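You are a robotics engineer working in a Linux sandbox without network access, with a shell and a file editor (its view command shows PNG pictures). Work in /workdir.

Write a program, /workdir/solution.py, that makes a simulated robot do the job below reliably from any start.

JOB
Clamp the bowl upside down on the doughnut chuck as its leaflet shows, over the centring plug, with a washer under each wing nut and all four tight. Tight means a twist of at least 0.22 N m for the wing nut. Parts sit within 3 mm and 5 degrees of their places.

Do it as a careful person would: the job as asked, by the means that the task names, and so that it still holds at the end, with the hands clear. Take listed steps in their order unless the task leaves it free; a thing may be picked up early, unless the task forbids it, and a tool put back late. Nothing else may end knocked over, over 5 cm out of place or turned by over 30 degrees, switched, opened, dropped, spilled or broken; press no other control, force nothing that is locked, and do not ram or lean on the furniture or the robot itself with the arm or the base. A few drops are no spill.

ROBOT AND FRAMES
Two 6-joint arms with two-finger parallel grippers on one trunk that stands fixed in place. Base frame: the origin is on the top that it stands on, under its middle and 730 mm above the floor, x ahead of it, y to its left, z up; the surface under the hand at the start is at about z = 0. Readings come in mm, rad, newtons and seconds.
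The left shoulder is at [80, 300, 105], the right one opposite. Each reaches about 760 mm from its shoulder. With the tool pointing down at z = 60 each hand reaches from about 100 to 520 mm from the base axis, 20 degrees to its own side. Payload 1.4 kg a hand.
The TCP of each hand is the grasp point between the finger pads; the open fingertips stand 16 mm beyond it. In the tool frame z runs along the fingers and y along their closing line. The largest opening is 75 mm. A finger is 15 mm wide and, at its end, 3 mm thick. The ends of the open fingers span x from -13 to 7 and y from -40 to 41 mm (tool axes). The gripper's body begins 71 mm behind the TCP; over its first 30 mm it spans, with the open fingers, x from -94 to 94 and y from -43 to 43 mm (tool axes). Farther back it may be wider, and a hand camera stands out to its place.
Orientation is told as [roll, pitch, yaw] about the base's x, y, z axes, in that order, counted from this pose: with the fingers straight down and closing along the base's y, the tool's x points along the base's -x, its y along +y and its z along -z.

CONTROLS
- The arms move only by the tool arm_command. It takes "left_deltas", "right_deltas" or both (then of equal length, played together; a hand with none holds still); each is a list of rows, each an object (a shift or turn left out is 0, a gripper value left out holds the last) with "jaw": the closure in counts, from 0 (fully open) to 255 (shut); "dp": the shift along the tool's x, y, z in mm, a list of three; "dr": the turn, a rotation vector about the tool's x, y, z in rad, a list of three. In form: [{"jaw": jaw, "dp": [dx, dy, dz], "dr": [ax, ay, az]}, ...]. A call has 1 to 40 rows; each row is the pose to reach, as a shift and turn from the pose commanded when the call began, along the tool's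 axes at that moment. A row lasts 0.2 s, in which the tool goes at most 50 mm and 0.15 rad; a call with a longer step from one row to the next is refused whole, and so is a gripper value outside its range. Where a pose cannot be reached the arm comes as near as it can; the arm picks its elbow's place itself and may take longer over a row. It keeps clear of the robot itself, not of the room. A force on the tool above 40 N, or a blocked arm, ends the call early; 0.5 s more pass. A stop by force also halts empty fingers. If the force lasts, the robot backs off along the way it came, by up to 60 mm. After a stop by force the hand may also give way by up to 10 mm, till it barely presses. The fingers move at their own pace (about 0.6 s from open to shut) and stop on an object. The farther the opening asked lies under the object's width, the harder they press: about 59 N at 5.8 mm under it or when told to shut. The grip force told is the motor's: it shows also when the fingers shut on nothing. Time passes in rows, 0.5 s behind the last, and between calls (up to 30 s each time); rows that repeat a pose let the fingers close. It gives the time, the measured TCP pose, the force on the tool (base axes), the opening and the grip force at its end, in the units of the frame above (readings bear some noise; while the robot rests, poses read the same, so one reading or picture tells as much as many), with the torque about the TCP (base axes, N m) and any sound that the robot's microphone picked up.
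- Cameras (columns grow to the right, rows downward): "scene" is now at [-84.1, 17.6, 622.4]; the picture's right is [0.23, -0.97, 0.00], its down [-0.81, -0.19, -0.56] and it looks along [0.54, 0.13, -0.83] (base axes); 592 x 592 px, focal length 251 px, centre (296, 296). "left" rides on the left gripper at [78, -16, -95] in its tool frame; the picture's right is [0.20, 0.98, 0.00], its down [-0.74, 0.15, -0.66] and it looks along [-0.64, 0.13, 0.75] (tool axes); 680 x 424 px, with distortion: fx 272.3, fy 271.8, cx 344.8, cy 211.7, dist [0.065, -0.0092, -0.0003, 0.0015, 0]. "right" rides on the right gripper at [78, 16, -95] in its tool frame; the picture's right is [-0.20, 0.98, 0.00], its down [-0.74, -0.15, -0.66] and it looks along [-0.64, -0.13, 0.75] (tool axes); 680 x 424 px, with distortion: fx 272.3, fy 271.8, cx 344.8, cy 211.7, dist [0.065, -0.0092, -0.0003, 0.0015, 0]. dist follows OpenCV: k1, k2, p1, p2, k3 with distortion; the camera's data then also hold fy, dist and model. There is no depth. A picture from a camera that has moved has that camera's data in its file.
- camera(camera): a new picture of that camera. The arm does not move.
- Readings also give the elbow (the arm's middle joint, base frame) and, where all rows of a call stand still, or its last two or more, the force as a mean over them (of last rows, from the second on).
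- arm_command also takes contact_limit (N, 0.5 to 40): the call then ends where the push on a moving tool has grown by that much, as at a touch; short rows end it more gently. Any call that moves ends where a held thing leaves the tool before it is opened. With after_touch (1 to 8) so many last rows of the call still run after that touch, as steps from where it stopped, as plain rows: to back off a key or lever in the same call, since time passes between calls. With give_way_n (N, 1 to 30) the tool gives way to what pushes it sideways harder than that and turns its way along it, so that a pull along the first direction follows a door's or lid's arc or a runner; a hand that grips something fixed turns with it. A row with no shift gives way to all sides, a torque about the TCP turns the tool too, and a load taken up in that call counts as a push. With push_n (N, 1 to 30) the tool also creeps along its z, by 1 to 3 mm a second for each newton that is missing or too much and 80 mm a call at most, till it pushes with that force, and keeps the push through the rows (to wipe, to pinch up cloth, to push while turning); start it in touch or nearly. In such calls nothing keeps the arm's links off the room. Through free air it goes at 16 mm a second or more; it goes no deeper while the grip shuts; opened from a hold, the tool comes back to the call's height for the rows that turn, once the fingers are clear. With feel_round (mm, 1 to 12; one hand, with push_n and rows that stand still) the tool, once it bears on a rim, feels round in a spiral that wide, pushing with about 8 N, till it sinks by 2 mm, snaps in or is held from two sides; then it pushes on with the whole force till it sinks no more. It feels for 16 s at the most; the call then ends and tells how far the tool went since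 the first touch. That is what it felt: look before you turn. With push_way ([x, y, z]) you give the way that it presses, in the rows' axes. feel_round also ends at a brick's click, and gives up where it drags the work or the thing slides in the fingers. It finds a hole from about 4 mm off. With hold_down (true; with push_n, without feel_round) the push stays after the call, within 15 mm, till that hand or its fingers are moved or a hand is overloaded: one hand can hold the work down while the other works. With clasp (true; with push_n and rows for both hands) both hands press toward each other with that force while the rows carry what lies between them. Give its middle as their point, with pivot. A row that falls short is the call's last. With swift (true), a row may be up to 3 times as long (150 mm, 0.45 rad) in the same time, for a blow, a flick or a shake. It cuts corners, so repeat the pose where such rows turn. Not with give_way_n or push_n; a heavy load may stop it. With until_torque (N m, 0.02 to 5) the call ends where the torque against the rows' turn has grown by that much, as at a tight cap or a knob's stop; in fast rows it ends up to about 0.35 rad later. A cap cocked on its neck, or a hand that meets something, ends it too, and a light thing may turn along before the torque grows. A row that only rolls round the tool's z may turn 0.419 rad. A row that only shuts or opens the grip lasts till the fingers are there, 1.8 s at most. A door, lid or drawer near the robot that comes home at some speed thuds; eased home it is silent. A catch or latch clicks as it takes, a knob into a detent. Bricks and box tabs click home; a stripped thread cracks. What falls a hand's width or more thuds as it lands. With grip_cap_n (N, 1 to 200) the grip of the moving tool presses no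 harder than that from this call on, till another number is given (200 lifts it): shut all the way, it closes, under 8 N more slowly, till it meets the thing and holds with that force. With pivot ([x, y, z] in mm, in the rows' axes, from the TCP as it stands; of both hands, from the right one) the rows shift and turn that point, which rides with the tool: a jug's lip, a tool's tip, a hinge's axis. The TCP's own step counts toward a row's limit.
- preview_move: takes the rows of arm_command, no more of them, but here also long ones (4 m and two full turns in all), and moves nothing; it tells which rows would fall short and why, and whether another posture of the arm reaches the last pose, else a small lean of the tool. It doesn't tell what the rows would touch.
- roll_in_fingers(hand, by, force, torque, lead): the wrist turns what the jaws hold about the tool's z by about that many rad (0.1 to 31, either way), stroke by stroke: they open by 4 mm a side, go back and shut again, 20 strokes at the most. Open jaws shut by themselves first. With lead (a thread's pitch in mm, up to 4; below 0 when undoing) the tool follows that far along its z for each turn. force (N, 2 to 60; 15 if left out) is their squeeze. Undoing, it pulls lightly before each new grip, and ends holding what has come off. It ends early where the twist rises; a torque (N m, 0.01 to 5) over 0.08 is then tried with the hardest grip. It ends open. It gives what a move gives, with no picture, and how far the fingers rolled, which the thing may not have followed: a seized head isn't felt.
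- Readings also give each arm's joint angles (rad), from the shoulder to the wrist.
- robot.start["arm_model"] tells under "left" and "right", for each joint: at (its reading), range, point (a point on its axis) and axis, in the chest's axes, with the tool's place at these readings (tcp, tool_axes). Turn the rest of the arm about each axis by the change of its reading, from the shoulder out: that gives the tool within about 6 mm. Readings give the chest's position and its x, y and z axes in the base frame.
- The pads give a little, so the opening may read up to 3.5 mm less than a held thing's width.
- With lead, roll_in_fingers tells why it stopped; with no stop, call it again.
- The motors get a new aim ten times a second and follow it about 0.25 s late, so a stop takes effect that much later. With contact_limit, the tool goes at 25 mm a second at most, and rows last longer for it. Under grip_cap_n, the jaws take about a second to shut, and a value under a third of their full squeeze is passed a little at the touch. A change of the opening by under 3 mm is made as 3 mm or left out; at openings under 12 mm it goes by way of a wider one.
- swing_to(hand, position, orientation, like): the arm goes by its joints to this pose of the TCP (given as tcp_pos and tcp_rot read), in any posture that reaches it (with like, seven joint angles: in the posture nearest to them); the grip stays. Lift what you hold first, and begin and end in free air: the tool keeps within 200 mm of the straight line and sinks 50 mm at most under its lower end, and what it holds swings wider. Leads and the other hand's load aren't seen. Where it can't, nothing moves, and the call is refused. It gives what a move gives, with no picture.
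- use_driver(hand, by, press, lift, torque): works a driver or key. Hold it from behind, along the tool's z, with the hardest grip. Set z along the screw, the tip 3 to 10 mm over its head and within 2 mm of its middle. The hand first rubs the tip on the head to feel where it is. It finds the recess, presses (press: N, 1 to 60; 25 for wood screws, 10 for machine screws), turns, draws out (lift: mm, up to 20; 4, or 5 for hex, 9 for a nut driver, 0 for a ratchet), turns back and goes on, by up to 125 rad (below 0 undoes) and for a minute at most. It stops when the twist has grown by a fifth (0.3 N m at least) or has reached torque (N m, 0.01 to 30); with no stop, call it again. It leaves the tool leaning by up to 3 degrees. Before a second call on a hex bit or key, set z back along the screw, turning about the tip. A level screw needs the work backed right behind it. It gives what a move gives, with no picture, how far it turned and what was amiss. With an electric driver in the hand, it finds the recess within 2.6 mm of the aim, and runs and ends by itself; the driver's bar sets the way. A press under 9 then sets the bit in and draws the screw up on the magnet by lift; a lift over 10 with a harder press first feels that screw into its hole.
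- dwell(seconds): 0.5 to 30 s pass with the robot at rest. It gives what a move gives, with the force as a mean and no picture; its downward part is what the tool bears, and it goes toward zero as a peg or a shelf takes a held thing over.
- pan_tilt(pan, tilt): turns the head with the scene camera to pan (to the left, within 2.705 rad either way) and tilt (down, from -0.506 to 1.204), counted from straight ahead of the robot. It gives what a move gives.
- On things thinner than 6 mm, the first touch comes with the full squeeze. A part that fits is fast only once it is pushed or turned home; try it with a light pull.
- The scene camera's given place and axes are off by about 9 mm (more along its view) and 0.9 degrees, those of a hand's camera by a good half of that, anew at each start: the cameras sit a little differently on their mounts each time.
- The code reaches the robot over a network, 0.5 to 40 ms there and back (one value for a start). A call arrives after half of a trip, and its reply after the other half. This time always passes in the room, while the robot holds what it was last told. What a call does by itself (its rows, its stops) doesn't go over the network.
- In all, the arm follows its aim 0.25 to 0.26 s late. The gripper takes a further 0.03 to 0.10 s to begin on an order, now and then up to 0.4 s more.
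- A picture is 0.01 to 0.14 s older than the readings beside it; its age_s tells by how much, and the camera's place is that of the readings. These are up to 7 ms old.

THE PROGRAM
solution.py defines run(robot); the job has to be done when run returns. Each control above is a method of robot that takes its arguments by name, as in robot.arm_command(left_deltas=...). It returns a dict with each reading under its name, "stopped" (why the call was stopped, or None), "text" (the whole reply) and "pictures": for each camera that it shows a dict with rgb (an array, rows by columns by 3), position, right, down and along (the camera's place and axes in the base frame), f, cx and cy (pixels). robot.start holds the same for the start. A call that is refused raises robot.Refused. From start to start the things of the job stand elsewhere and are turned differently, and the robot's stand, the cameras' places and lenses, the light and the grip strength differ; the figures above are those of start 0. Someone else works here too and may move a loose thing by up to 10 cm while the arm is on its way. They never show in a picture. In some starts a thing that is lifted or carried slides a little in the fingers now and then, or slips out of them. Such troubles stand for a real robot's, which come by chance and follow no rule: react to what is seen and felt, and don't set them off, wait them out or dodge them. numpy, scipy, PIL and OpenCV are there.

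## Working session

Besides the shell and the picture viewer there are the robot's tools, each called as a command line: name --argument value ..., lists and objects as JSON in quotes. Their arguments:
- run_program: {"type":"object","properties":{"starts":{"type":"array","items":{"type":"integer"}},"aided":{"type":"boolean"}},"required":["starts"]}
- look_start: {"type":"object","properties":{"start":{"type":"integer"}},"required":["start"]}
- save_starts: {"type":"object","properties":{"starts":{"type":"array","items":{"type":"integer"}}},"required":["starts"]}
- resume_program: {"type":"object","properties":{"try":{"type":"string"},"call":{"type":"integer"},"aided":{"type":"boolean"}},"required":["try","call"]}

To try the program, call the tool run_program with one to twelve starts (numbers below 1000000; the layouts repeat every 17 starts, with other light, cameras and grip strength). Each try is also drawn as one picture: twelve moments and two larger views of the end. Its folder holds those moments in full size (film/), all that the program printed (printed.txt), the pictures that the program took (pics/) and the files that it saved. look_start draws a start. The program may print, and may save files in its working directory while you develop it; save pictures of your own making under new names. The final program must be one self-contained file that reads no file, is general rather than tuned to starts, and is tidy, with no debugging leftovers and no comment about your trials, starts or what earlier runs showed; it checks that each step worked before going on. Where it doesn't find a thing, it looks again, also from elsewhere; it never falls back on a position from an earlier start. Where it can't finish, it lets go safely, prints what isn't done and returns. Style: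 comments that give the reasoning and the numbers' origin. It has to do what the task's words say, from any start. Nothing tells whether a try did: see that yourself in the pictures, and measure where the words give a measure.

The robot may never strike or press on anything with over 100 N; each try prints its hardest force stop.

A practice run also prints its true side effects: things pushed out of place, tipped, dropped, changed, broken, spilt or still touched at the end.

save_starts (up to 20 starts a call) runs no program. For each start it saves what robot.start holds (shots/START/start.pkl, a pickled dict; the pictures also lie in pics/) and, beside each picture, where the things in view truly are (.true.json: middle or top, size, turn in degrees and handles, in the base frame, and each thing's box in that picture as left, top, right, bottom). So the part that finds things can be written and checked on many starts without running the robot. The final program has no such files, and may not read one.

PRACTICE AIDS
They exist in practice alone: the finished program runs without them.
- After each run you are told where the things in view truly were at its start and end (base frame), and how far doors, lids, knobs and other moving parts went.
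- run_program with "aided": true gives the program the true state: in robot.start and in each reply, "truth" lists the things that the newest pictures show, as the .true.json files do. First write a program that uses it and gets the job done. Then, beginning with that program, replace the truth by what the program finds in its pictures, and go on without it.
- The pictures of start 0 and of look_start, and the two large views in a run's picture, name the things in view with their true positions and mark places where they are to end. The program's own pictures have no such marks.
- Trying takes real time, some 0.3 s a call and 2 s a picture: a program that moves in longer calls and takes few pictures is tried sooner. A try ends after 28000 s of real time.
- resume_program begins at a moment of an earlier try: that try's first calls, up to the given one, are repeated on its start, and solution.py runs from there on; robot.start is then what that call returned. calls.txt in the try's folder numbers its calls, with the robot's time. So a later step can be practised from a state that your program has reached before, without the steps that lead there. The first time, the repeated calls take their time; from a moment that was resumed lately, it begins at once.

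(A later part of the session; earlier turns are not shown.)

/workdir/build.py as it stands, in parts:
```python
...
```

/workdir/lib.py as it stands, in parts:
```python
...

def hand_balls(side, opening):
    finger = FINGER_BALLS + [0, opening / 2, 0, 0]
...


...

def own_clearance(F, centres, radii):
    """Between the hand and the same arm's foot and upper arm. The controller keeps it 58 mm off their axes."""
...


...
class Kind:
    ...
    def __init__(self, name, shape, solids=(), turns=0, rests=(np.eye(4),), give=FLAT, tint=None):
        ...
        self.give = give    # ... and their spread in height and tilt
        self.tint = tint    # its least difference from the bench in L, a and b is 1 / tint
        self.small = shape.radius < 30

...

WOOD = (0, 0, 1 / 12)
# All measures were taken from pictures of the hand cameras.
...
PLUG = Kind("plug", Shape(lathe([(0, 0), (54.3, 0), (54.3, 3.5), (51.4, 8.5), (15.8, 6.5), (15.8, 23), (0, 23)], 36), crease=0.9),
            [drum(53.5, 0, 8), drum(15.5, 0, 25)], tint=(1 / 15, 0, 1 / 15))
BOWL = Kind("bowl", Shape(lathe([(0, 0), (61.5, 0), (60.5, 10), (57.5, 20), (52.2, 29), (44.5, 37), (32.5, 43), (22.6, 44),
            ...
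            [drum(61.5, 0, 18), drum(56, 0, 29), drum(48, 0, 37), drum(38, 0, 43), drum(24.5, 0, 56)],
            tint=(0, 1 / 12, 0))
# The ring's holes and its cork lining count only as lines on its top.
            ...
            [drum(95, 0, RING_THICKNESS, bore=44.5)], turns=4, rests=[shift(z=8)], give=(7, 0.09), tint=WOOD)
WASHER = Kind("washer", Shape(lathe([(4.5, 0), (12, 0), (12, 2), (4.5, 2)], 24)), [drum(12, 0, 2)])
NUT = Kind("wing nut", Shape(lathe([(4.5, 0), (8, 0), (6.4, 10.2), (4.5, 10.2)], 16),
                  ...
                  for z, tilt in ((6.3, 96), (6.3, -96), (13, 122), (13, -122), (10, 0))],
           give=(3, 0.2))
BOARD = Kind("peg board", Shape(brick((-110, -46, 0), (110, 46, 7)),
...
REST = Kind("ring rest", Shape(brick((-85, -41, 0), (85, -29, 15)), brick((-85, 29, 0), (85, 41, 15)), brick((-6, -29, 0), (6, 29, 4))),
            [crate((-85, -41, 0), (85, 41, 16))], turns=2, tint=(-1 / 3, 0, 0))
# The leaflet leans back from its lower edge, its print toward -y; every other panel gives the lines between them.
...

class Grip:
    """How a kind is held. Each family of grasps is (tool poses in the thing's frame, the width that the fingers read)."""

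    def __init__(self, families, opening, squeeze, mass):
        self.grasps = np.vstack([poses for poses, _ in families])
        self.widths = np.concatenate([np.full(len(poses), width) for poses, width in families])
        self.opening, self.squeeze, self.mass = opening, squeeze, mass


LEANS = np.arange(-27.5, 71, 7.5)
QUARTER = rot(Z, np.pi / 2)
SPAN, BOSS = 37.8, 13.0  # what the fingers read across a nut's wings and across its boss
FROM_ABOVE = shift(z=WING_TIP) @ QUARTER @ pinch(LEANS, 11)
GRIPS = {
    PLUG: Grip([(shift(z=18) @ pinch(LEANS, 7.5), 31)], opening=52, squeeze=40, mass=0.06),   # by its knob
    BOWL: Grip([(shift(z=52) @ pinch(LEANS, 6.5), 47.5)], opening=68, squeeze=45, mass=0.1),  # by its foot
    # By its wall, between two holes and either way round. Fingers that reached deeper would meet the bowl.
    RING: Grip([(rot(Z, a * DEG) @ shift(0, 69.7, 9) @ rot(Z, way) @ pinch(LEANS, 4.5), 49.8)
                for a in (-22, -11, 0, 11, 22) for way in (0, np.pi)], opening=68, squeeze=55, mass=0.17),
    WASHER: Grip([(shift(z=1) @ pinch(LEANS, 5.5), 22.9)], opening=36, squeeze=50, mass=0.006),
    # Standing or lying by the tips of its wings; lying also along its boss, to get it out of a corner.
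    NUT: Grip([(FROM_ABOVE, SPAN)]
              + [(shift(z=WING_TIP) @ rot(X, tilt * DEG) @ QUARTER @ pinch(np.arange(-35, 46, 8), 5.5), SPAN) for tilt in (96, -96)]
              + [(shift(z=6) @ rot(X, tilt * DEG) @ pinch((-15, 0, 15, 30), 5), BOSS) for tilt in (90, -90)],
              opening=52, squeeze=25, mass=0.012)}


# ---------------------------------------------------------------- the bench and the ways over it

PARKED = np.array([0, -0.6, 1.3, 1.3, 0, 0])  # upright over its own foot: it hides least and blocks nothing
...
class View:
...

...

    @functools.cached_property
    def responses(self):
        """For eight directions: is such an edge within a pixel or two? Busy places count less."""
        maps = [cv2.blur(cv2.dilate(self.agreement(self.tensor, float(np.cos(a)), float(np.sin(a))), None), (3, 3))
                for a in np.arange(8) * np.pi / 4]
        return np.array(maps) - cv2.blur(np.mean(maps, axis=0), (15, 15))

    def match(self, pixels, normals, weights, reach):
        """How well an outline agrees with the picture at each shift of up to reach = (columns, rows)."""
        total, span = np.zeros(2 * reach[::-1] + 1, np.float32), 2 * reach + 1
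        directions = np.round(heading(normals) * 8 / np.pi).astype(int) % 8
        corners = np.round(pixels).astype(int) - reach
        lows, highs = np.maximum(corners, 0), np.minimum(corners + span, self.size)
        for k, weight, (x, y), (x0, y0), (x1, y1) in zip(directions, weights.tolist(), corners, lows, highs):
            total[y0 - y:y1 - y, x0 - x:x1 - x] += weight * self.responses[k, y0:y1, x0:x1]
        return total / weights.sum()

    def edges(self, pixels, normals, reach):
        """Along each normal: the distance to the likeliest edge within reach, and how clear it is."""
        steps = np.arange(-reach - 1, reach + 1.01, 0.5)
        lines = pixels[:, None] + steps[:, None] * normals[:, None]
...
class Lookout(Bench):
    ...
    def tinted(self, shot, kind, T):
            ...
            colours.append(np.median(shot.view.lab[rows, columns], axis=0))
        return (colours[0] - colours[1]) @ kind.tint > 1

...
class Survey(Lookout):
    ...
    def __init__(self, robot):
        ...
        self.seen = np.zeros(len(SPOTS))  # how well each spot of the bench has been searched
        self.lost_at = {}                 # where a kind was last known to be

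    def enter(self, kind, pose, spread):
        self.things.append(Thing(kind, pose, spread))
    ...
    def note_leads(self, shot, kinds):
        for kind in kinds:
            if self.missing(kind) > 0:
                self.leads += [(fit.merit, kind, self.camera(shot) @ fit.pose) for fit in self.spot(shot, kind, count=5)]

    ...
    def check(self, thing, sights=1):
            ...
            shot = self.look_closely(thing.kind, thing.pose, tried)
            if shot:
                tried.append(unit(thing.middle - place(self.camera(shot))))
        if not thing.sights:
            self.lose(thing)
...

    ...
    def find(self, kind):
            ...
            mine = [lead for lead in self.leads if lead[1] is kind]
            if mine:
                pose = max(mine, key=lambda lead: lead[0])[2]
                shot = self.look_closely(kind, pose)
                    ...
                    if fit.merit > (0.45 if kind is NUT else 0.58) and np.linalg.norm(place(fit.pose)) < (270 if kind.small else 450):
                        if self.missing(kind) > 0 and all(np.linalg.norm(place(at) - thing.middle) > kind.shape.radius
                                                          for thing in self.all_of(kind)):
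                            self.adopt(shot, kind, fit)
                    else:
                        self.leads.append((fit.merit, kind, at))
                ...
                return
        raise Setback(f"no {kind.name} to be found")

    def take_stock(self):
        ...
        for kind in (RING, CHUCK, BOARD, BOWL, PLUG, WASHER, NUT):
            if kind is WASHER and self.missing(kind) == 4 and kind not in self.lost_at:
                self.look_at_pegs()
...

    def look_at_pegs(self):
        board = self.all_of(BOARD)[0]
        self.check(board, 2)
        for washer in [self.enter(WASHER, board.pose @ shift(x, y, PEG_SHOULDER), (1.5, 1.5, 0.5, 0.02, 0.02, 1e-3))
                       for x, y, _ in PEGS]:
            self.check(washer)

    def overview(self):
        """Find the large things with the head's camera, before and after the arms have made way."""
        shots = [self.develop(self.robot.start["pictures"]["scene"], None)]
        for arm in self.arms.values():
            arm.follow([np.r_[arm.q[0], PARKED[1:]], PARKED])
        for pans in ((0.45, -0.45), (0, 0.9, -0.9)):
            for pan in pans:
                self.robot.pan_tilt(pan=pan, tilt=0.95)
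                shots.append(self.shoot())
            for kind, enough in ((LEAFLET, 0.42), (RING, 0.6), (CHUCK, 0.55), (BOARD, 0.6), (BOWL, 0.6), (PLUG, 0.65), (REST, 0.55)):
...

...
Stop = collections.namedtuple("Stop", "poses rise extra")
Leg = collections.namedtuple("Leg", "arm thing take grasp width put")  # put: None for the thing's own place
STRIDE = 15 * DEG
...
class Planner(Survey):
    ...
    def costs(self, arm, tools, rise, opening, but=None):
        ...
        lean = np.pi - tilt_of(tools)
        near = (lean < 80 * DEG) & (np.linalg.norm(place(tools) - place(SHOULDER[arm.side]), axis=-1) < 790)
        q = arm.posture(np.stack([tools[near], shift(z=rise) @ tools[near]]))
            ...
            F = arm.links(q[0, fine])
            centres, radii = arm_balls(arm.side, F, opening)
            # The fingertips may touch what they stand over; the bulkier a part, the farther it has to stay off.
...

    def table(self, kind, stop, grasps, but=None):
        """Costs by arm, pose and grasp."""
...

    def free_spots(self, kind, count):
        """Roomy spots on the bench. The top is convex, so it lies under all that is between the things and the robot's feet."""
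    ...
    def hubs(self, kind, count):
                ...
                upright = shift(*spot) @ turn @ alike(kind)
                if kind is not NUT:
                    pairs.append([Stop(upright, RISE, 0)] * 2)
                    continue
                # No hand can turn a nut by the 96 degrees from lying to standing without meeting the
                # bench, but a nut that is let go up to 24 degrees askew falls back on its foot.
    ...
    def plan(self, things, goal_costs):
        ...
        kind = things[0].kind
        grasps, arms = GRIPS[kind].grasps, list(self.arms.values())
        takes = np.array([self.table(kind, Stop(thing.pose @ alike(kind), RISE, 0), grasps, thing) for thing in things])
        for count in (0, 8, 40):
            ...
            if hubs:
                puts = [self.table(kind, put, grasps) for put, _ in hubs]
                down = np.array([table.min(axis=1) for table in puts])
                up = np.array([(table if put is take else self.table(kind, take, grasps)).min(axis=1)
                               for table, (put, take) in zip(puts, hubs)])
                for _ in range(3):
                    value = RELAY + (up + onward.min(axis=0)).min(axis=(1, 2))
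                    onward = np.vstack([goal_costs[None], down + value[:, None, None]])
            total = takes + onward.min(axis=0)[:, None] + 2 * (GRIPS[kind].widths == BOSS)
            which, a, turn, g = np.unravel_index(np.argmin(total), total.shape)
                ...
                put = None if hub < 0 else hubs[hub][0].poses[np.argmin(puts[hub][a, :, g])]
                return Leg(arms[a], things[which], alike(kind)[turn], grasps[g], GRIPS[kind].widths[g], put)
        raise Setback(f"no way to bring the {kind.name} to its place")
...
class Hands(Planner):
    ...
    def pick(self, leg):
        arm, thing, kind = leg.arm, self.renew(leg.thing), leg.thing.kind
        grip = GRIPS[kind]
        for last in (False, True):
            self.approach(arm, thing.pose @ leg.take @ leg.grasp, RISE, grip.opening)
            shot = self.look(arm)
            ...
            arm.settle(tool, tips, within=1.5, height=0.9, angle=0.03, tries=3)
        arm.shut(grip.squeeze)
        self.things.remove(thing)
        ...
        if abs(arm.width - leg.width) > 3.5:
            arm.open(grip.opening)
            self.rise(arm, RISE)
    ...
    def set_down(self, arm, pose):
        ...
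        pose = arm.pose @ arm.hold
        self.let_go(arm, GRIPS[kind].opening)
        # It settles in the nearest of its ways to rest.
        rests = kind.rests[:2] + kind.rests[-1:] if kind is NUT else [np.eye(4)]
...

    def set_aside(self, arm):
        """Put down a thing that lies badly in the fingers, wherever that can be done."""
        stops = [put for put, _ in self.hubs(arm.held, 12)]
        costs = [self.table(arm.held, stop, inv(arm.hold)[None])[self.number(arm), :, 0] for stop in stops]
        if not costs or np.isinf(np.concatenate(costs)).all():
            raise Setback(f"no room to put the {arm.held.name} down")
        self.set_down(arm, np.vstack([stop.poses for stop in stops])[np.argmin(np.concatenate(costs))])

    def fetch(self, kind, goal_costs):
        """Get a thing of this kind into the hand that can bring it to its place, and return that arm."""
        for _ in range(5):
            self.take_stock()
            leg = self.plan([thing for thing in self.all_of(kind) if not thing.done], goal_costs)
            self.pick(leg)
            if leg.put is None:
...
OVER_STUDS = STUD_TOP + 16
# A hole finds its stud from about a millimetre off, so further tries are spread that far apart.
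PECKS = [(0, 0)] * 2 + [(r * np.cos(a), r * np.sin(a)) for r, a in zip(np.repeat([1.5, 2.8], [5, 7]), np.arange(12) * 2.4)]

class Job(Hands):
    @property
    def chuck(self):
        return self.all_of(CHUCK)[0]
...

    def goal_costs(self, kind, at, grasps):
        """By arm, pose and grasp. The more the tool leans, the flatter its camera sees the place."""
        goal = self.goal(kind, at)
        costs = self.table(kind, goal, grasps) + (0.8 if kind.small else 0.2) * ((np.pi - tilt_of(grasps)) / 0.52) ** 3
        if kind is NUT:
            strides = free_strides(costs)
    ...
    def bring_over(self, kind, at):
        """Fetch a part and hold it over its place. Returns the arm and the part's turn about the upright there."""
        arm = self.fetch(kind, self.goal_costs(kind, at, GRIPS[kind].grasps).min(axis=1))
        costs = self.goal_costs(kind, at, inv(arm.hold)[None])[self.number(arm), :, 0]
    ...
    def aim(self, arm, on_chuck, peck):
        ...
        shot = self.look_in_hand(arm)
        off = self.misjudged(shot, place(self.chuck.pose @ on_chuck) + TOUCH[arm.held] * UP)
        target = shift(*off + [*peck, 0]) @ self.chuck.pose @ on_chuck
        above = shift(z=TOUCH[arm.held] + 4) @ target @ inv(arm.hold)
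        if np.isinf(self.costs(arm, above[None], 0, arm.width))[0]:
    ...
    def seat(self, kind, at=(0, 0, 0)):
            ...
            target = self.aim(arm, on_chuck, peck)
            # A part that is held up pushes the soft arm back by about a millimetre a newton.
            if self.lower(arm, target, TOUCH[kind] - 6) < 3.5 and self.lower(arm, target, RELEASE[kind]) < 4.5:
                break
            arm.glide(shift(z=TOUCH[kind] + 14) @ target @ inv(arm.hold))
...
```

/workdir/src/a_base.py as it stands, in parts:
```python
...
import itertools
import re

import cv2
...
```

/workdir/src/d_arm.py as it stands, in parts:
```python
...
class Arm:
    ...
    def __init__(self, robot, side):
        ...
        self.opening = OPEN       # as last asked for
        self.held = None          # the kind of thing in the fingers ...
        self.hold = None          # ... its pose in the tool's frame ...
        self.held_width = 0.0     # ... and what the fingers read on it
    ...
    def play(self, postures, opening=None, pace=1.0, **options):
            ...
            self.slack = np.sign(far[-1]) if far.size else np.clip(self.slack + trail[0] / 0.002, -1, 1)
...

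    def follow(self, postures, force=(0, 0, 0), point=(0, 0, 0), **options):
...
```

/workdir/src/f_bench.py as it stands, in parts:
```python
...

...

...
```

```bash
cd /workdir; cat > e1.py <<'EOF'
from ed import E
E('src/d_arm.py').cut('''            # A row that falls short on the way does no harm''','''    def follow(''','''            short = "out of reach" in reply["text"]
            if reply["stopped"]:
                # A stop sets the command of both arms to where they are.
                self.other.read(reply)
                self.aim, self.other.aim = self.q.copy(), self.other.q.copy()
            elif short:
                short = np.linalg.norm(place(forward(self.side, self.aim) - forward(self.side, self.q))) > 20
                self.rest()
            if reply["stopped"] or short:
                raise Setback(f"the {self.side} arm stopped short ({reply['stopped'] or 'out of reach'})")

    def rest(self):
        """Command the posture that the arm has. Rows count from the last command, so that must be known."""
        T, q, mirror = forward(self.side, self.q), self.q, -1 if self.side == "left" else 1
        self.aim = q.copy()
        with contextlib.suppress(self.robot.Refused):
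            self.read(self.robot.swing_to(
                hand=self.side, position=place(T).tolist(),
                orientation=Rotation.from_matrix(T[:3, :3] @ DOWNWARD).as_euler("xyz").tolist(),
                like=[mirror * q[0], q[1], 0, q[2], q[3], mirror * q[4] + np.pi / 2, mirror * q[5]]))

''').rep('''        self.held = None
        self.play([self.aim] * 2, opening=opening)''','''        """Open the fingers; a wrist that is wound up is eased first, or it would spring."""
        self.held = None
        if np.abs(self.aim - self.q).max() > 0.03:
            self.play([self.q])
        self.play([self.aim] * 2, opening=opening)''')
E('src/a_base.py').rep('import re\n','')
E('src/f_bench.py').rep('''        arm.follow(way[1:], opening=opening, pace=1.0 if arm.held is None else 0.6)
''','''        arm.follow(way[1:], opening=opening, pace=1.0 if arm.held is None else 0.6)
        if np.abs(arm.q - goal).max() > 0.05:
            arm.rest()
            raise Setback(f"the {arm.side} arm has not arrived")
''')
E('src/n_nuts.py').rep('''From 8 to 10 the
# closing fingers''','''At 8 and 9 the
# closing fingers''').rep('0, 1, 3, np.inf]','0, 1, np.inf, np.inf]').rep('9, 12, 15, np.inf]','9, 12, np.inf, np.inf]')
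EOF
python3 e1.py; python3 build.py; export OMP_NUM_THREADS=1 OPENBLAS_NUM_THREADS=1; time python3 t17.py
```

```text
1 17s R2>3 R10>10 R35>40 | R5>5 R17>18 R33>33 R40>40 | [180]l45>35t16,R2>2 [180]r45>35t16,R2>2 [180]l38>35t24,R2>2 [180]r3>3t96,l45>35t16,R2>2
2 21s R2>2 R10>10 L20>25 | R5>5 R12>13 R32>32 L25>25 | [180]L34>63 [180]l37>35t24,R2>3 [180]l5>5t96,r45>35t16,R2>3 [180]r43>45t96,l45>35t16,R2>3
0 40s FAIL FAIL L40>48 | L32>33 L47>48 FAIL FAIL | [120]R25>70 [105]r7>5t96,R26>70 [15]FAIL [30]FAIL
3 14s R10>10 R10>10 L19>25 | R17>18 L12>12 R32>33 R40>40 | [150]L33>32 [180]L34>62 [180]l37>35t24,R2>2 [150]l5>13t96,r45>35t16,R10>10
4 22s R10>10 R10>10 R10>10 | R10>10 R3>3 R2>3 R5>5 | [180]l45>35t16,R2>2 [180]r45>35t16,R2>2 [180]l24>46t24,R2>2 [150]FAIL
5 22s R10>10 R18>17 R2>2 | R5>5 FAIL R3>2 R20>20 | [180]l37>35t24,R2>2 [15]FAIL [180]l45>35t16,R2>2 [180]r34>45t16,R2>2
6 20s R10>10 R10>10 L19>25 | L13>13 R32>32 R47>47 L25>25 | [180]L25>70 [180]l38>35t24,R2>3 [165]l6>5t96,l34>46t16,R10>10 [150]l6>13t96,L34>63
7 17s R10>10 R10>10 L19>25 | R25>25 L17>18 L32>33 R47>48 | [150]L34>62 [180]L25>70 [180]l38>35t24,R2>2 [180]l11>11t96,l34>46t16,R2>2
9 20s R10>10 R10>10 L16>25 | R10>10 L12>13 R20>20 R32>32 | [150]L31>62 [180]L26>70 [180]l21>21t96,R34>62 [180]r3>3t96,l45>35t16,R2>2
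8 40s R10>10 R18>18 L24>25 | L20>20 L12>12 L33>33 R47>48 | [150]L26>70 [180]L33>63 [180]FAIL [150]FAIL
10 16s R10>10 R10>10 L19>25 | L25>25 L12>12 R20>20 R40>40 | [150]L34>62 [180]L32>62 [180]l44>35t16,R2>2 [180]l5>5t96,l34>46t16,R2>2
11 14s R2>2 R10>10 R48>55 | R2>2 R2>2 R5>5 R5>5 | [180]l44>35t16,R2>3 [180]l45>35t16,R2>3 [180]r38>35t24,R2>3 [180]r37>35t24,R2>3
12 21s R10>10 R10>10 L25>25 | L32>33 L18>18 L32>33 R40>40 | [150]L26>70 [180]r44>35t16,R2>2 [180]l5>5t96,R34>62 [165]l8>21t96,r45>35t16,R10>10
13 14s R18>17 R63>62 R10>10 | R12>13 R5>5 R17>17 R20>20 | [135]R26>70 [180]r45>35t16,R2>2 [135]l45>35t16,R25>25 [105]l38>35t24,R33>32
14 17s R3>3 R10>10 R2>3 | R5>5 R3>3 R10>10 R17>18 | [180]l37>35t24,R2>2 [180]l37>35t24,R2>2 [180]l25>46t24,R2>2 [180]r5>5t96,l45>35t16,R2>2
16 20s R3>3 R10>10 R5>5 | R3>3 R2>3 R10>10 R3>3 | [180]l37>35t24,R2>2 [180]r37>35t24,R2>2 [180]r2>3t96,l45>35t16,R2>2 [180]r19>19t96,r45>35t16,R2>2
15 35s r32>33,L48>48 FAIL L42>47 | FAIL L32>33 R47>48 FAIL | [30]FAIL [120]L25>70 [105]L25>70 [15]FAIL
real	3m6.171s
user	6m5.464s
sys	0m1.202s
```

```bash
cd /workdir; cat layouts.py | head -30; python3 - <<'EOF'
import cv2,numpy as np,glob
ims=[cv2.imread(f'shots/{s}/pics/000_scene.png') if glob.glob(f'shots/{s}/pics/000_scene.png') else None for s in (4,5,8,15)]
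print(glob.glob('shots/4/pics/*'))
cv2.imwrite('view/c.png',np.vstack([np.hstack(ims[:2]),np.hstack(ims[2:])]))
EOF
```

```text
import json,glob,numpy as np,cv2
CH={0:(632,59),1:(303,-287),2:(281,-181),3:(355,-135),4:(306,-401),5:(198,-388),6:(340,-131),7:(360,-146),8:(364,-128),9:(348,-131),10:(370,-127),11:(297,-363),12:(336,-126),13:(477,-284),14:(300,-378),15:(610,48),16:(300,-382)}
def things(s):
    T=[]
    for f in sorted(glob.glob(f'/workdir/shots/{s}/pics/*.true.json')):
        for t in json.load(open(f))['things']:
            if not any(u['name']==t['name'] and u['centre']==t['centre'] for u in T): T.append(t)
    return T
if __name__=='__main__':
    ims=[];k=0.235
    for s in range(17):
        im=np.full((270,370,3),255,np.uint8);P=lambda x,y:(int(170-y*k),int(240-x*k))
        for b in (300,-300):
            cv2.circle(im,P(60,b),int(50*k),(0,0,0),-1);cv2.circle(im,P(60,b),int(410*k),(220,220,220),1);cv2.circle(im,P(60,b),int(640*k),(220,220,220),1)
        cv2.circle(im,P(0,0),int(50*k),(0,0,0),1);cv2.circle(im,P(*CH[s]),int(95*k),(0,0,255),2)
        for t in things(s):
            x,y,z=t['centre'];n=t['name'];a=np.radians(t['yaw']);R=np.array([[np.cos(a),-np.sin(a)],[np.sin(a),np.cos(a)]])
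            col={'centring plug':(0,180,180),'turned bowl':(0,100,255),'plywood clamp ring':(0,130,0),'steel washer':(255,0,0),'wing nut':(255,0,255)}.get(n,(120,120,120))
            if n in('centring plug','turned bowl','plywood clamp ring','steel washer'): cv2.circle(im,P(x,y),int(t['size'][0]/2*k),col,1)
            else:
                sz=t['size'][:2] if 'spindle' not in n else (18,177)
                cv2.polylines(im,[np.array([P(*(R@np.array([i*sz[0],j*sz[1]])/2+[x,y])) for i,j in((1,1),(1,-1),(-1,-1),(-1,1))])],True,col,1)
                if n=='wing nut': cv2.putText(im,str(t['tilt']) if t['tilt']!=96 else '',P(x,y-20),0,0.3,col,1)
        cv2.putText(im,str(s),(3,14),0,0.5,(0,0,0),1);cv2.rectangle(im,(0,0),(369,269),(0,0,0),1);ims.append(im)
    ims+=[ims[0]*0+255]*3
    cv2.imwrite('view/layouts.png',np.vstack([np.hstack(ims[i:i+4]) for i in range(0,20,4)]))
['shots/4/pics/000_scene.png', 'shots/4/pics/000_left.json', 'shots/4/pics/000_left.png', 'shots/4/pics/000_scene.json', 'shots/4/pics/000_scene.true.json', 'shots/4/pics/000_right.true.json', 'shots/4/pics/000_right.png', 'shots/4/pics/000_left.true.json', 'shots/4/pics/000_right.json']
```

View /workdir/view/c.png

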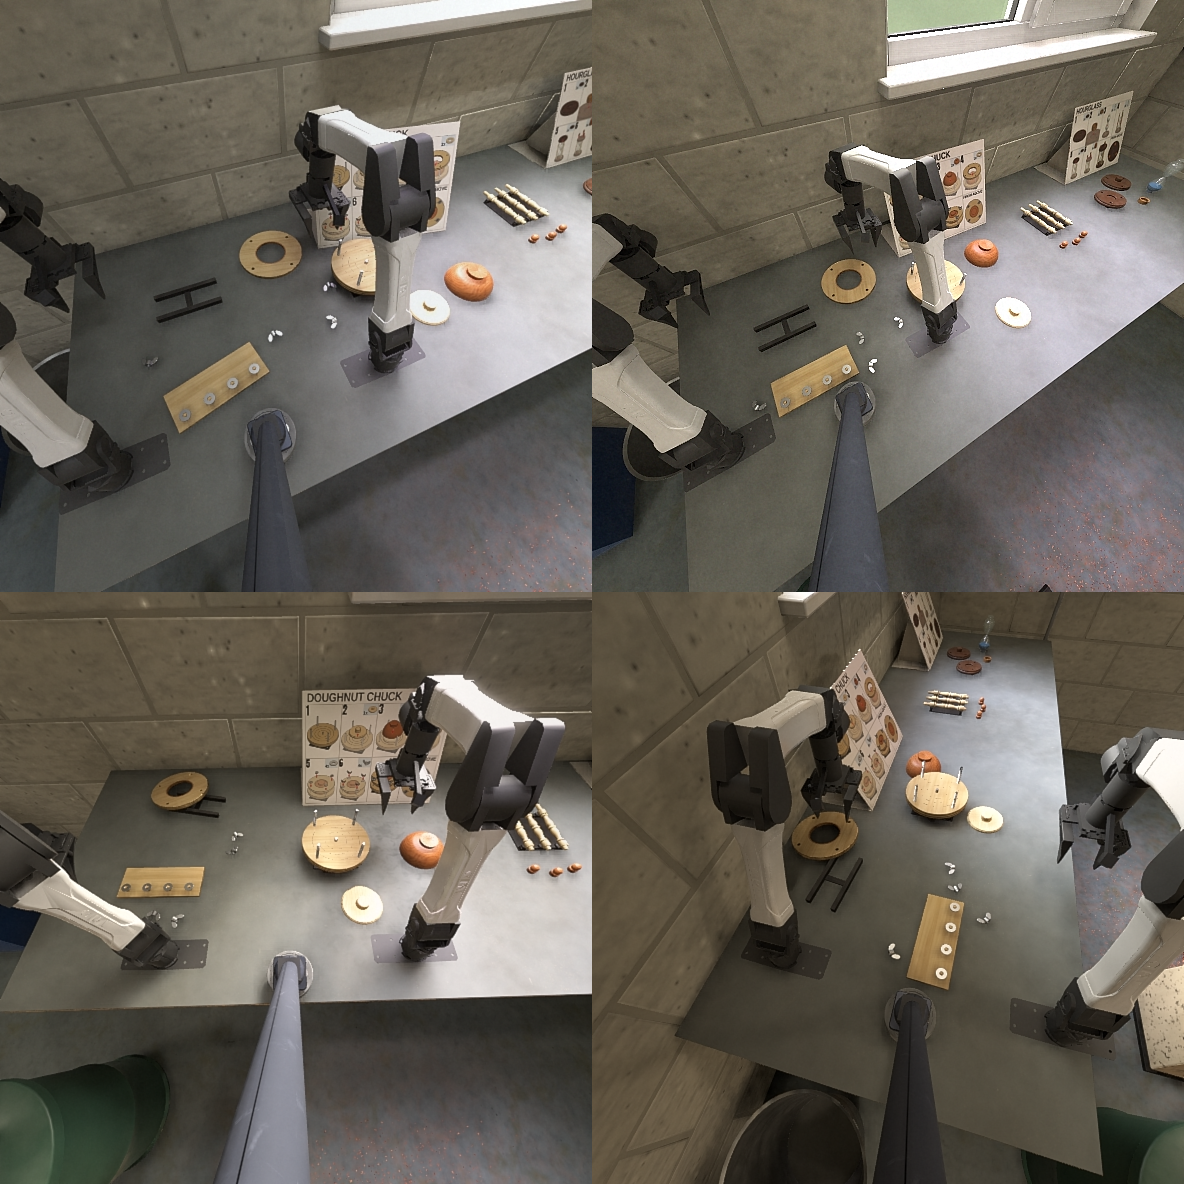

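View /workdir/view/layouts.png

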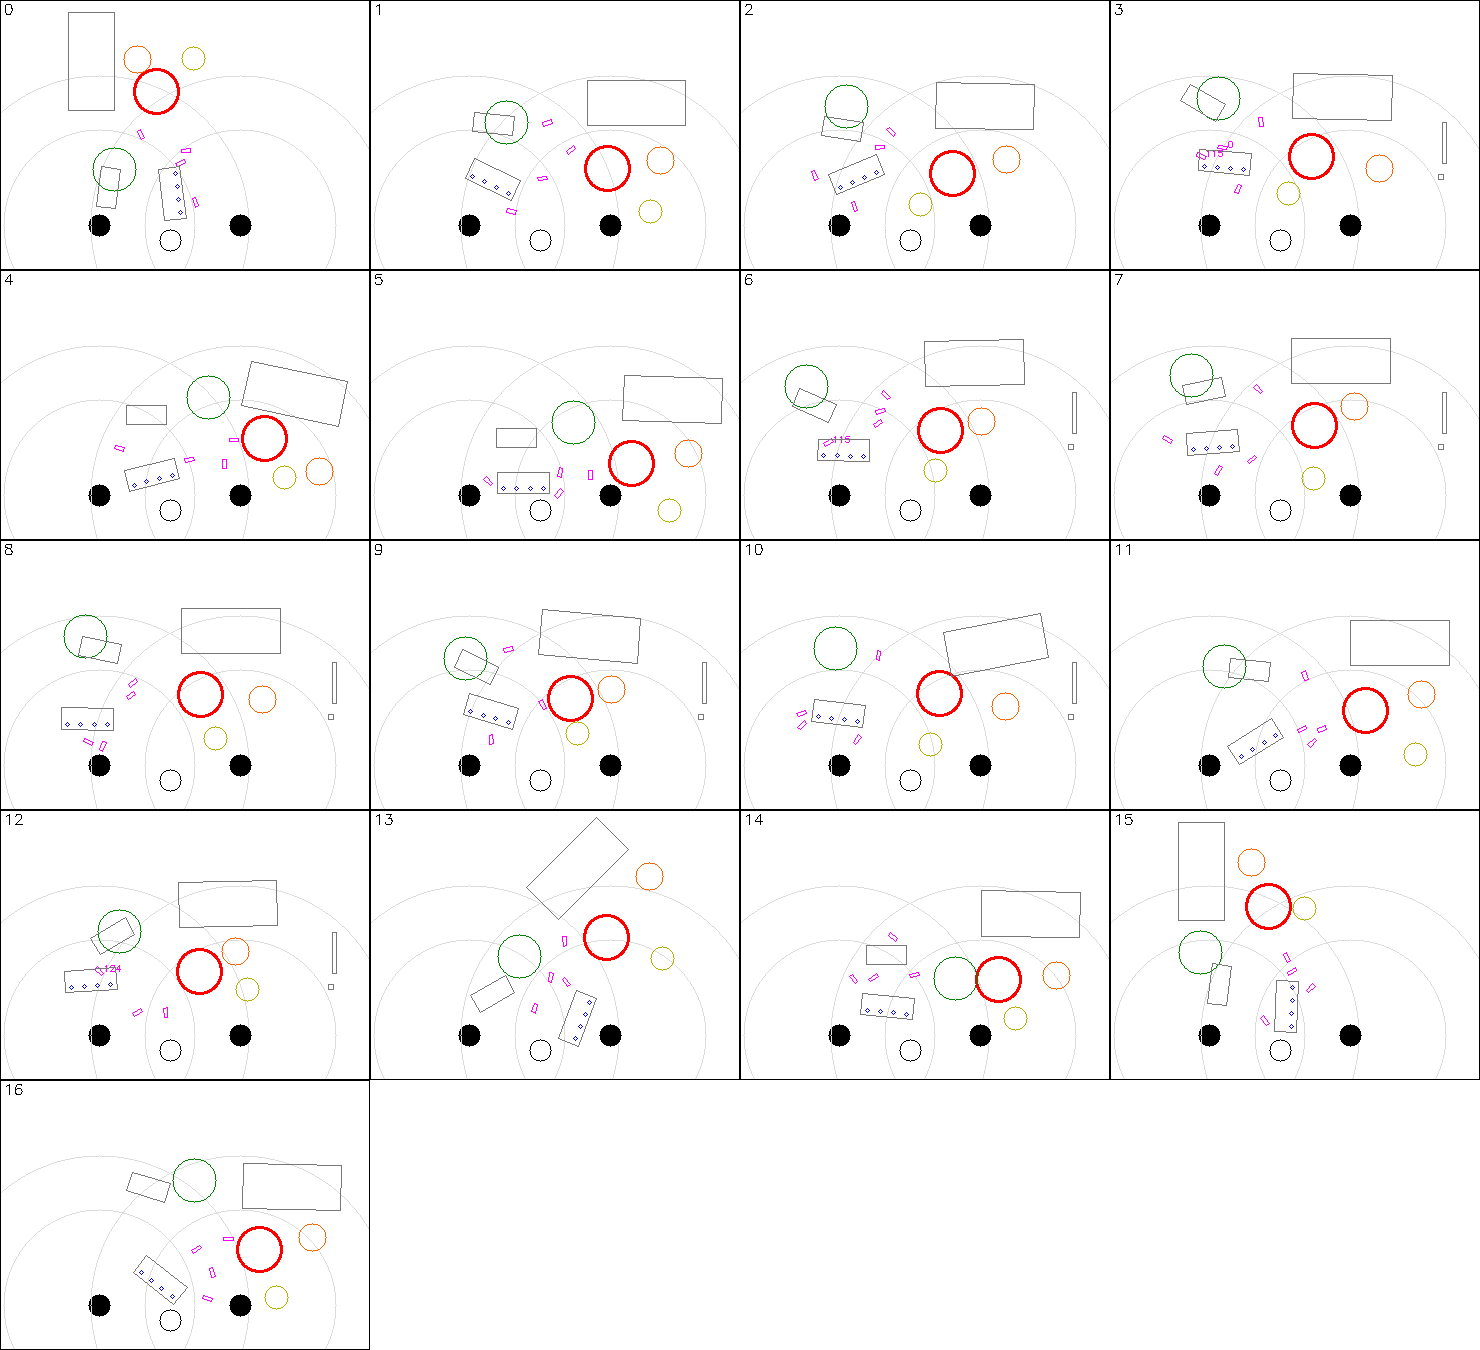

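```bash
cd /workdir; cat > e1.py <<'EOF'
from ed import E
E('src/e_parts.py').rep('''        self.tint = tint    # its least difference from the bench in L, a and b is 1 / tint
''','''        self.tint = tint    # weights of L, a and b, and the least that it differs from the bench by them
''').rep('WOOD = (0, 0, 1 / 12)','WOOD, METAL = ((0, 0, 1), 12), ((0, -1, 0), -8)  # yellower than the bench; hardly redder'
).rep('tint=(1 / 15, 0, 1 / 15)','tint=((1, 0, 1), 15)').rep('tint=(0, 1 / 12, 0)','tint=((0, 1, 0), 12)').rep('tint=(-1 / 3, 0, 0)','tint=((-1, 0, 0), 3)'
).rep('[drum(12, 0, 2)])','[drum(12, 0, 2)], tint=METAL)').rep('give=(3, 0.2))','give=(3, 0.2), tint=METAL)'
).cut('class Grip:',None,'''class Grip:
    """How a kind is held. A family of grasps is (tool poses in the thing's frame, the width that the fingers read, cost)."""

    def __init__(self, families, spare, squeeze, mass):
        self.grasps = np.vstack([poses for poses, _, _ in families])
        self.widths, self.costs = np.vstack([np.tile(rest, (len(poses), 1)) for poses, *rest in families]).T
        self.openings, self.opening = self.widths + spare, self.widths[0] + spare
        self.squeeze, self.mass = squeeze, mass


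LEANS = np.arange(-27.5, 86, 7.5)
QUARTER = rot(Z, np.pi / 2)
SPAN, BOSS = 37.8, 13.0  # what the fingers read across a nut's wings and across its boss
FROM_ABOVE = shift(z=WING_TIP) @ QUARTER @ pinch(LEANS, 11)
GRIPS = {
    PLUG: Grip([(shift(z=18) @ pinch(LEANS, 7.5), 31, 0)], spare=21, squeeze=40, mass=0.06),   # by its knob
    BOWL: Grip([(shift(z=52) @ pinch(LEANS, 6.5), 47.5, 0)], spare=20, squeeze=45, mass=0.1),  # by its foot
    # By its wall, between two holes and either way round. Fingers that reached deeper would meet the bowl.
    RING: Grip([(rot(Z, a * DEG) @ shift(0, 69.7, 9) @ rot(Z, way) @ pinch(LEANS, 4.5), 49.8, 0)
                for a in (-22, -11, 0, 11, 22) for way in (0, np.pi)], spare=18, squeeze=55, mass=0.17),
    # By its rim: deep in the fingers where there is room below it, with the very tips on a bare top.
    WASHER: Grip([(shift(z=1) @ pinch(LEANS, depth), 22.9, cost) for depth, cost in ((5.5, 0), (1.5, 3))],
                 spare=13, squeeze=50, mass=0.006),
    # Standing or lying by the tips of its wings; lying also along its boss, to get it out of a corner.
    NUT: Grip([(FROM_ABOVE, SPAN, 0)]
              + [(shift(z=WING_TIP) @ rot(X, tilt * DEG) @ QUARTER @ pinch(np.arange(-35, 46, 8), 5.5), SPAN, 0) for tilt in (96, -96)]
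              + [(shift(z=6) @ rot(X, tilt * DEG) @ pinch(np.arange(-30, 46, 15), 5), BOSS, 2) for tilt in (90, -90)],
              spare=15, squeeze=25, mass=0.012)}
''')
E('src/c_space.py').cut('def hand_balls','def own_clearance','''@functools.cache
def hand_balls(side):
    """With the fingers shut; their balls come first."""
    camera = np.add(CAMERA_PLACE[side], (6, 0, -7))
    body = [beads((x, -46, -74), (x, 46, -74), 15) for x in (-80, -56, -32, -8)]
    return np.vstack([FINGER_BALLS, FINGER_BALLS * [1, -1, 1, 1], *body, beads((-44, 0, -105), (-44, 0, -140), 33),
                      beads((0, 0, -110), camera, 13), [[*camera, 20]]])


def arm_balls(side, F, opening, load=None):
    """Centres and radii of the balls that fill an arm, its hand and what it holds."""
    tool = hand_balls(side) if load is None else np.vstack([hand_balls(side), load])
    groups = {**LINK_BALLS, 6: tool}
    centres = [apply(F[..., link, :, :], balls[:, :3]) for link, balls in groups.items()]
    apart = np.multiply.outer(opening, np.repeat([0.5, -0.5], len(FINGER_BALLS)))
    centres[-1][..., :apart.shape[-1], :] += apart[..., None] * F[..., 6, None, :3, Y]
    return np.concatenate(centres, axis=-2), np.concatenate([balls[:, 3] for balls in groups.values()])


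''')
E('src/i_look.py').rep('return (colours[0] - colours[1]) @ kind.tint > 1','return (colours[0] - colours[1]) @ kind.tint[0] > kind.tint[1]')
E('src/k_plan.py').rep('lean < 80 * DEG','lean < 88 * DEG').rep('arm_balls(arm.side, F, opening)','arm_balls(arm.side, F, np.broadcast_to(opening, near.shape)[near])'
).cut('    def table(','    def free_spots','''    def table(self, kind, stop, grasps=None, but=None):
        """Costs by arm, pose and grasp; of all the kind's grasps, unless others are given."""
        grip = GRIPS[kind]
        grasps, opening = (grip.grasps, grip.openings) if grasps is None else (grasps, grip.opening)
        tools = stop.poses[:, None] @ grasps
        return np.array([self.costs(arm, tools, stop.rise, opening, but) + np.reshape(stop.extra, (-1, 1))
                         for arm in self.arms.values()])

''').rep('''                if kind is not NUT:
                    pairs.append([Stop(upright, RISE, 0)] * 2)
                    continue
''','''                if kind is WASHER:  # the fingertips may stand out below it
                    pairs.append([Stop(shift(z=4) @ upright, RISE, 0), Stop(upright, RISE, 0)])
                    continue
                if kind is not NUT:
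                    pairs.append([Stop(upright, RISE, 0)] * 2)
                    continue
''').rep('''grasps, arms = GRIPS[kind].grasps, list(self.arms.values())''','''grip, arms = GRIPS[kind], list(self.arms.values())'''
).rep('RISE, 0), grasps, thing) for','RISE, 0), but=thing) for').rep('self.table(kind, put, grasps)','self.table(kind, put)').rep('self.table(kind, take, grasps)','self.table(kind, take)'
).rep('(up + onward.min(axis=0))','(up + onward.min(axis=0) + grip.costs)').rep('2 * (GRIPS[kind].widths == BOSS)','grip.costs'
).rep('grasps[g], GRIPS[kind].widths[g], put)','grip.grasps[g], grip.widths[g], grip.openings[g], put)').rep('grasp width put")','grasp width opening put")')
E('src/l_hands.py').rep('''        grip = GRIPS[kind]
        for last''','''        for last''').rep('RISE, grip.opening)','RISE, leg.opening)').rep('arm.shut(grip.squeeze)','arm.shut(GRIPS[kind].squeeze)').rep('arm.open(grip.opening)','arm.open(leg.opening)'
).rep('''        self.let_go(arm, GRIPS[kind].opening)
''','''        self.let_go(arm, min(arm.width + 15, OPEN))
''').cut('    def set_aside','    def fetch','''    def set_aside(self, arm):
        """Put down a thing that lies badly in the fingers, as nearly upright as they can."""
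        kind = arm.held
        tools = pointing(STRIDE * np.arange(24)[:, None], np.arange(-35, 66, 2.5) * DEG).reshape(-1, 4, 4)
        poses = lowered(kind, tools @ arm.hold)
        poses[:, :2, 3] = 0
        poses[:, Z, 3] += np.maximum(1 - apply(poses @ inv(arm.hold), hand_balls(arm.side)[:20, :3])[..., Z].min(axis=1), 0)
        poses = np.concatenate([shift(*spot) @ poses for spot in self.free_spots(kind, 12)] or [poses[:0]])
        costs = self.costs(arm, poses @ inv(arm.hold), RISE, arm.width + 15) + (kind is not NUT) * 30 * tilt_of(poses)
        if np.isinf(costs).all():
            raise Setback(f"no room to put the {kind.name} down")
        self.set_down(arm, poses[np.argmin(costs)])

''')
E('src/m_job.py').cut('# A hole finds','\n\nclass Job','''# A hole finds its stud from about a millimetre off, so further tries are spread that far apart: along
# the camera's line of sight, where it errs most, and across it.
PECKS = [(0, 0)] + [(way * along, way * across) for along, across in ((0, 0), (1.5, 0), (3, 0), (0.7, 1.4), (-1, 1.4), (2.5, 1.4), (-2.7, 1.4))
                    for way in (1, -1)][1:]
''').rep('''    def goal_costs(self, kind, at, grasps):''','''    def goal_costs(self, kind, at, grasps=None):''').rep('''        goal = self.goal(kind, at)
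        costs = self.table(kind, goal, grasps) + (0.8 if kind.small else 0.2) * ((np.pi - tilt_of(grasps)) / 0.52) ** 3
''','''        lean = np.pi - tilt_of(GRIPS[kind].grasps if grasps is None else grasps)
        costs = self.table(kind, self.goal(kind, at), grasps) + (0.8 if kind.small else 0.2) * (lean / 0.52) ** 3
''').rep('self.goal_costs(kind, at, GRIPS[kind].grasps)','self.goal_costs(kind, at)').rep('''        off = self.misjudged(shot, place(self.chuck.pose @ on_chuck) + TOUCH[arm.held] * UP)
        target = shift(*off + [*peck, 0]) @ self.chuck.pose @ on_chuck
''','''        point = place(self.chuck.pose @ on_chuck) + TOUCH[arm.held] * UP
        aside = rot(Z, heading(point - place(self.camera(shot))))[:3, :2] @ peck
        target = shift(*self.misjudged(shot, point) + aside) @ self.chuck.pose @ on_chuck
''').rep('''            # A part that is held up pushes the soft arm back by about a millimetre a newton.
            if self.lower(arm, target, TOUCH[kind] - 6) < 3.5 and self.lower(arm, target, RELEASE[kind]) < 4.5:
''','''            # A part that is held up pushes the soft arm back by about a millimetre a newton. Friction can
            # hide 3 mm of that, so a firmer push has to bear out the light one.
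            if self.lower(arm, target, TOUCH[kind] - 6) < 3.5 and self.lower(arm, target, min(RELEASE[kind], TOUCH[kind] - 12)) < 6.5:
''')
E('src/j_survey.py').rep('''        self.lost_at = {}                 # where a kind was last known to be
''','''        self.lost_at = {}                 # where a kind was last known to be
        self.decoys = []                  # where something looked like a missing thing from one side only
''').rep('''                        if self.missing(kind) > 0 and all(np.linalg.norm(place(at) - thing.middle) > kind.shape.radius
                                                          for thing in self.all_of(kind)):
                            self.adopt(shot, kind, fit)
''','''                        taken = [thing.middle for thing in self.all_of(kind)] + self.decoys
                        if self.missing(kind) > 0 and all(np.linalg.norm(place(at) - point) > kind.shape.radius for point in taken):
                            found.append(self.adopt(shot, kind, fit))
''').rep('''            if shot:
                self.note_searched(shot)
''','''            found = []
            if shot:
                self.note_searched(shot)
''').rep('''            if mine:
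                self.leads = [lead for''','''            for thing in found:
                if kind.small and self.check(thing, 2) and len(thing.sights) < 2:
                    self.things.remove(thing)
                    self.decoys.append(thing.middle)
            if mine:
                self.leads = [lead for''').rep('''        raise Setback(f"no {kind.name} to be found")''','''        self.decoys = []
        raise Setback(f"no {kind.name} to be found")''').rep("self.missing(kind) == 4 and kind not in self.lost_at:","self.missing(kind) > 0:").cut('    def look_at_pegs','    def overview','''    def look_at_pegs(self):
        """Which pegs hold washers? The board may have been moved, so it is all looked at afresh."""
        board = self.all_of(BOARD)[0]
        self.things = [thing for thing in self.things if thing is not board and not
                       (thing.kind is WASHER and abs(thing.pose[Z, 3] - PEG_SHOULDER) < 3)]
        if not self.check(self.enter(BOARD, board.pose, BOARD.spread(10, 0.1)), 2):
            self.find(BOARD)
        hoped, tried = [self.enter(WASHER, self.all_of(BOARD)[0].pose @ shift(x, y, PEG_SHOULDER), (1.5, 1.5, 0.5, 0.02, 0.02, 1e-3))
                        for x, y, _ in PEGS], []
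        for washer in hoped * 2:
            if not washer.sights and washer.misses < 2:
                shot = self.look_closely(WASHER, washer.pose, tried)
                tried += [unit(washer.middle - place(self.camera(shot)))] if shot else []
        self.things = [thing for thing in self.things if thing.sights or thing not in hoped]

''')
E('t17.py').rep('G=GRIPS[kind].grasps; c=L.table(kind,Stop(at@(ROUND if kind is NUT else alike(kind)),rise,0),G)','c=L.table(kind,Stop(at@(ROUND if kind is NUT else alike(kind)),rise,0))').rep('(WASHER,S,95,27)','(WASHER,S,97,23)')
EOF
python3 e1.py; python3 build.py; export OMP_NUM_THREADS=1 OPENBLAS_NUM_THREADS=1; python3 -c "
from lib import *
print(PECKS); print(hand_balls('left')[:22])"; time python3 t17.py 21 22 25 17 32 26
```

```text
[(0, 0), (0, 0), (1.5, 0), (-1.5, 0), (3, 0), (-3, 0), (0.7, 1.4), (-0.7, -1.4), (-1, 1.4), (1, -1.4), (2.5, 1.4), (-2.5, -1.4), (-2.7, 1.4), (2.7, -1.4)]
[[  3.35276074   1.64723926  14.7          1.64723926]
 [  0.60791683   1.64723926  14.7          1.64723926]
 [ -2.13692707   1.64723926  14.7          1.64723926]
 [ -4.88177098   1.64723926  14.7          1.64723926]
 [  3.01226994   1.98773006  11.           1.98773006]
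 [  0.23992337   1.98773006  11.           1.98773006]
 [ -2.53242321   1.98773006  11.           1.98773006]
 [ -5.30476978   1.98773006  11.           1.98773006]
 [ -8.07711636   1.98773006  11.           1.98773006]
 [  2.55214724   2.44785276   6.           2.44785276]
 [ -0.43731234   2.44785276   6.           2.44785276]
 [ -3.42677192   2.44785276   6.           2.44785276]
 [ -6.4162315    2.44785276   6.           2.44785276]
 [ -9.40569107   2.44785276   6.           2.44785276]
 [-12.39515065   2.44785276   6.           2.44785276]
 [  2.           3.           0.           3.        ]
 [ -1.26279863   3.           0.           3.        ]
 [ -4.52559727   3.           0.           3.        ]
 [ -7.7883959    3.           0.           3.        ]
 [-11.05119454   3.           0.           3.        ]
 [-14.31399317   3.           0.           3.        ]
 [-17.57679181   3.           0.           3.        ]]
4 19s R10>10 R10>10 R10>10 | R10>10 R3>3 R2>3 R5>5 | [180]l45>35t16,R2>2 [180]r45>35t16,R2>2 [180]l24>46t24,R2>2 [150]r30>31t96,r45>35t16,R10>10
5 23s R10>10 R18>17 R2>2 | R5>5 R3>2 R5>5 R20>20 | [180]l37>35t24,R2>2 [15]FAIL [180]l45>35t16,R2>2 [180]r34>45t16,R2>2
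8 47s R10>10 R18>18 L24>25 | L20>20 L12>12 L33>33 R47>48 | [150]L26>70 [180]L33>63 [180]FAIL [150]FAIL
0 53s FAIL FAIL L40>48 | L32>33 L47>48 FAIL FAIL | [120]R17>77 [120]r7>5t96,R19>77 [30]FAIL [30]FAIL
9 24s R10>10 R10>10 L16>25 | R10>10 L12>13 R20>20 R32>32 | [150]L31>62 [180]L26>70 [180]l21>21t96,R34>62 [180]r3>3t96,l45>35t16,R2>2
15 48s r32>33,L48>48 FAIL L42>47 | FAIL L32>33 R47>48 FAIL | [30]FAIL [120]L25>70 [120]R10>85 [30]FAIL
real	1m55.055s
user	3m31.358s
sys	0m1.023s
```

```bash
cd /workdir; sed -i 's/np.maximum(1 - apply(poses @ inv(arm.hold), hand_balls(arm.side)\[:20, :3\])/np.maximum(3 - apply(poses @ inv(arm.hold), FINGER_BALLS[:, :3])/' src/l_hands.py; python3 build.py; grep -l preview *.py runs/*/solution.py runs/*/calls.txt 2>/dev/null | head; ls runs/036_start21 | head -20; grep -rh "robot's body" runs/0[0-2]*/printed.txt | head -5 | cut -c1-300
```

```text
runs/003_start3/solution.py
runs/023_start22/solution.py
runs/003_start3/calls.txt
runs/023_start22/calls.txt
calls.txt
film
film.png
log.txt
pics
plays.pkl
printed.txt
solution.py
st
```

```bash
cd /workdir; cat runs/023_start22/solution.py | head -50; ls runs/023_start22; head -c 1500 runs/023_start22/printed.txt; grep -l "023_start22" *.py
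```

```text
import sys,re; sys.path.insert(0,'/workdir')
from harness import *
def run(robot):
    j=Job(robot); rng=np.random.default_rng(1); out=[]
    for a in j.arms.values(): a.follow([np.r_[a.q[0],PARKED[1:]],PARKED])
    for side in ('right','left'):
        a=j.arms[side]
        for i in range(110):
            while True:
                g=rng.uniform([-1.6,-1.3,1.6,-.6,-1.4,-2],[1.6,1.2,3.0,1.5,1.4,2]); F=frames(side,g); c,r=arm_balls(side,F,75)
                if (c[:,2]-r).min()>0 and own_clearance(F,c,r)<15: break
            way=np.linspace(a.aim,g,41)[1:]; steps=step_of(inv(forward(side,a.aim))@forward(side,way))
            try: t=robot.preview_move(**{side+'_deltas':[{'dp':s[:3].tolist(),'dr':s[3:].tolist()} for s in steps]})['text']
            except robot.Refused as e: t='REFUSED '+str(e)
            out.append((side,way,t))
    pickle.dump(out,open('/workdir/data/self.pkl','wb'))
calls.txt
film
film.png
pics
printed.txt
solution.py
```

```bash
cd /workdir; cat > t27.py <<'EOF'
from lib import *
import pickle,re
D=pickle.load(open('data/self.pkl','rb'))
for d in D[:6]: print(d[2][:420].replace('\n',' '),'\n')
EOF
python3 t27.py; grep -l self.pkl *.py
```

```text
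right hand would fall short: row 30, 31, 32, 33, 34, 35, 36, 37, 38, 39, 40 (row 30: the arm would meet the robot's body; short by 9.0 mm and 0.035 rad; no clear posture reaches the last pose from here; it does with the tool turned by [0.157, -0.209, 0.035] rad about the base axes) 

right hand would fall short: row 34, 35, 36, 37, 38, 39, 40 (row 34: the arm would meet the robot's body; short by 8.0 mm and 0.105 rad; no clear posture reaches the last pose from here) 

right hand would fall short: row 36, 37, 38, 39, 40 (row 36: the arm would meet the robot's body; short by 11.0 mm and 0.035 rad; no clear posture reaches the last pose from here; it does with the tool turned by [-0.314, 0.349, -0.244] rad about the base axes) 

right hand would fall short: row 38, 39, 40 (row 38: the arm would meet the robot's body; short by 7.0 mm and 0.035 rad; no clear posture reaches the last pose from here; it does with the tool turned by [-0.227, -0.122, 0.035] rad about the base axes) 

right hand would fall short: row 29, 30, 31, 32, 33, 34, 35, 36, 37, 38, 39, 40 (row 29: the arm would meet the robot's body; short by 7.0 mm and 0.017 rad; no clear posture reaches the last pose from here) 

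right hand would fall short: row 35, 36, 37, 38, 39, 40 (row 35: the arm would meet the robot's body; short by 8.0 mm and 0.052 rad; no clear posture reaches the last pose from here) 

t19.py
t27.py
```

```bash
cd /workdir; cat > solution.py <<'EOF'
import sys,re; sys.path.insert(0,'/workdir')
from harness import *
def run(robot):
    j=Job(robot); out=[]
    for a in j.arms.values(): a.follow([np.r_[a.q[0],PARKED[1:]],PARKED])
    side='right'; a=j.arms[side]
    for opening in (52,13):
      a.open(opening)
      for z in (115,8):
        for yaw in np.arange(-120,121,15):
            for lean in (-45,-30,-15,0,15):
                if opening==13 and (lean in (-45,15) or yaw%30): continue
                R=np.arange(180,55,-4.); T=shift(60+R,-300,z)@pointing(yaw*DEG,lean*DEG); q=inverse(side,T); ok=room_left(q)>0
                if not ok[0]: continue
                n=int(np.cumprod(ok).sum()); way=np.vstack([np.linspace(a.aim,q[0],9)[1:],q[:n]])
                steps=step_of(inv(forward(side,a.aim))@forward(side,way))
                try: t=robot.preview_move(**{side+'_deltas':[{'dp':s[:3].tolist(),'dr':s[3:].tolist()} for s in steps]})['text']
                except robot.Refused as e: t='REFUSED '+str(e)
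                out.append((opening,z,yaw,lean,way,t))
    pickle.dump(out,open('/workdir/data/self2.pkl','wb'))
EOF
```

```text
(no output)
```

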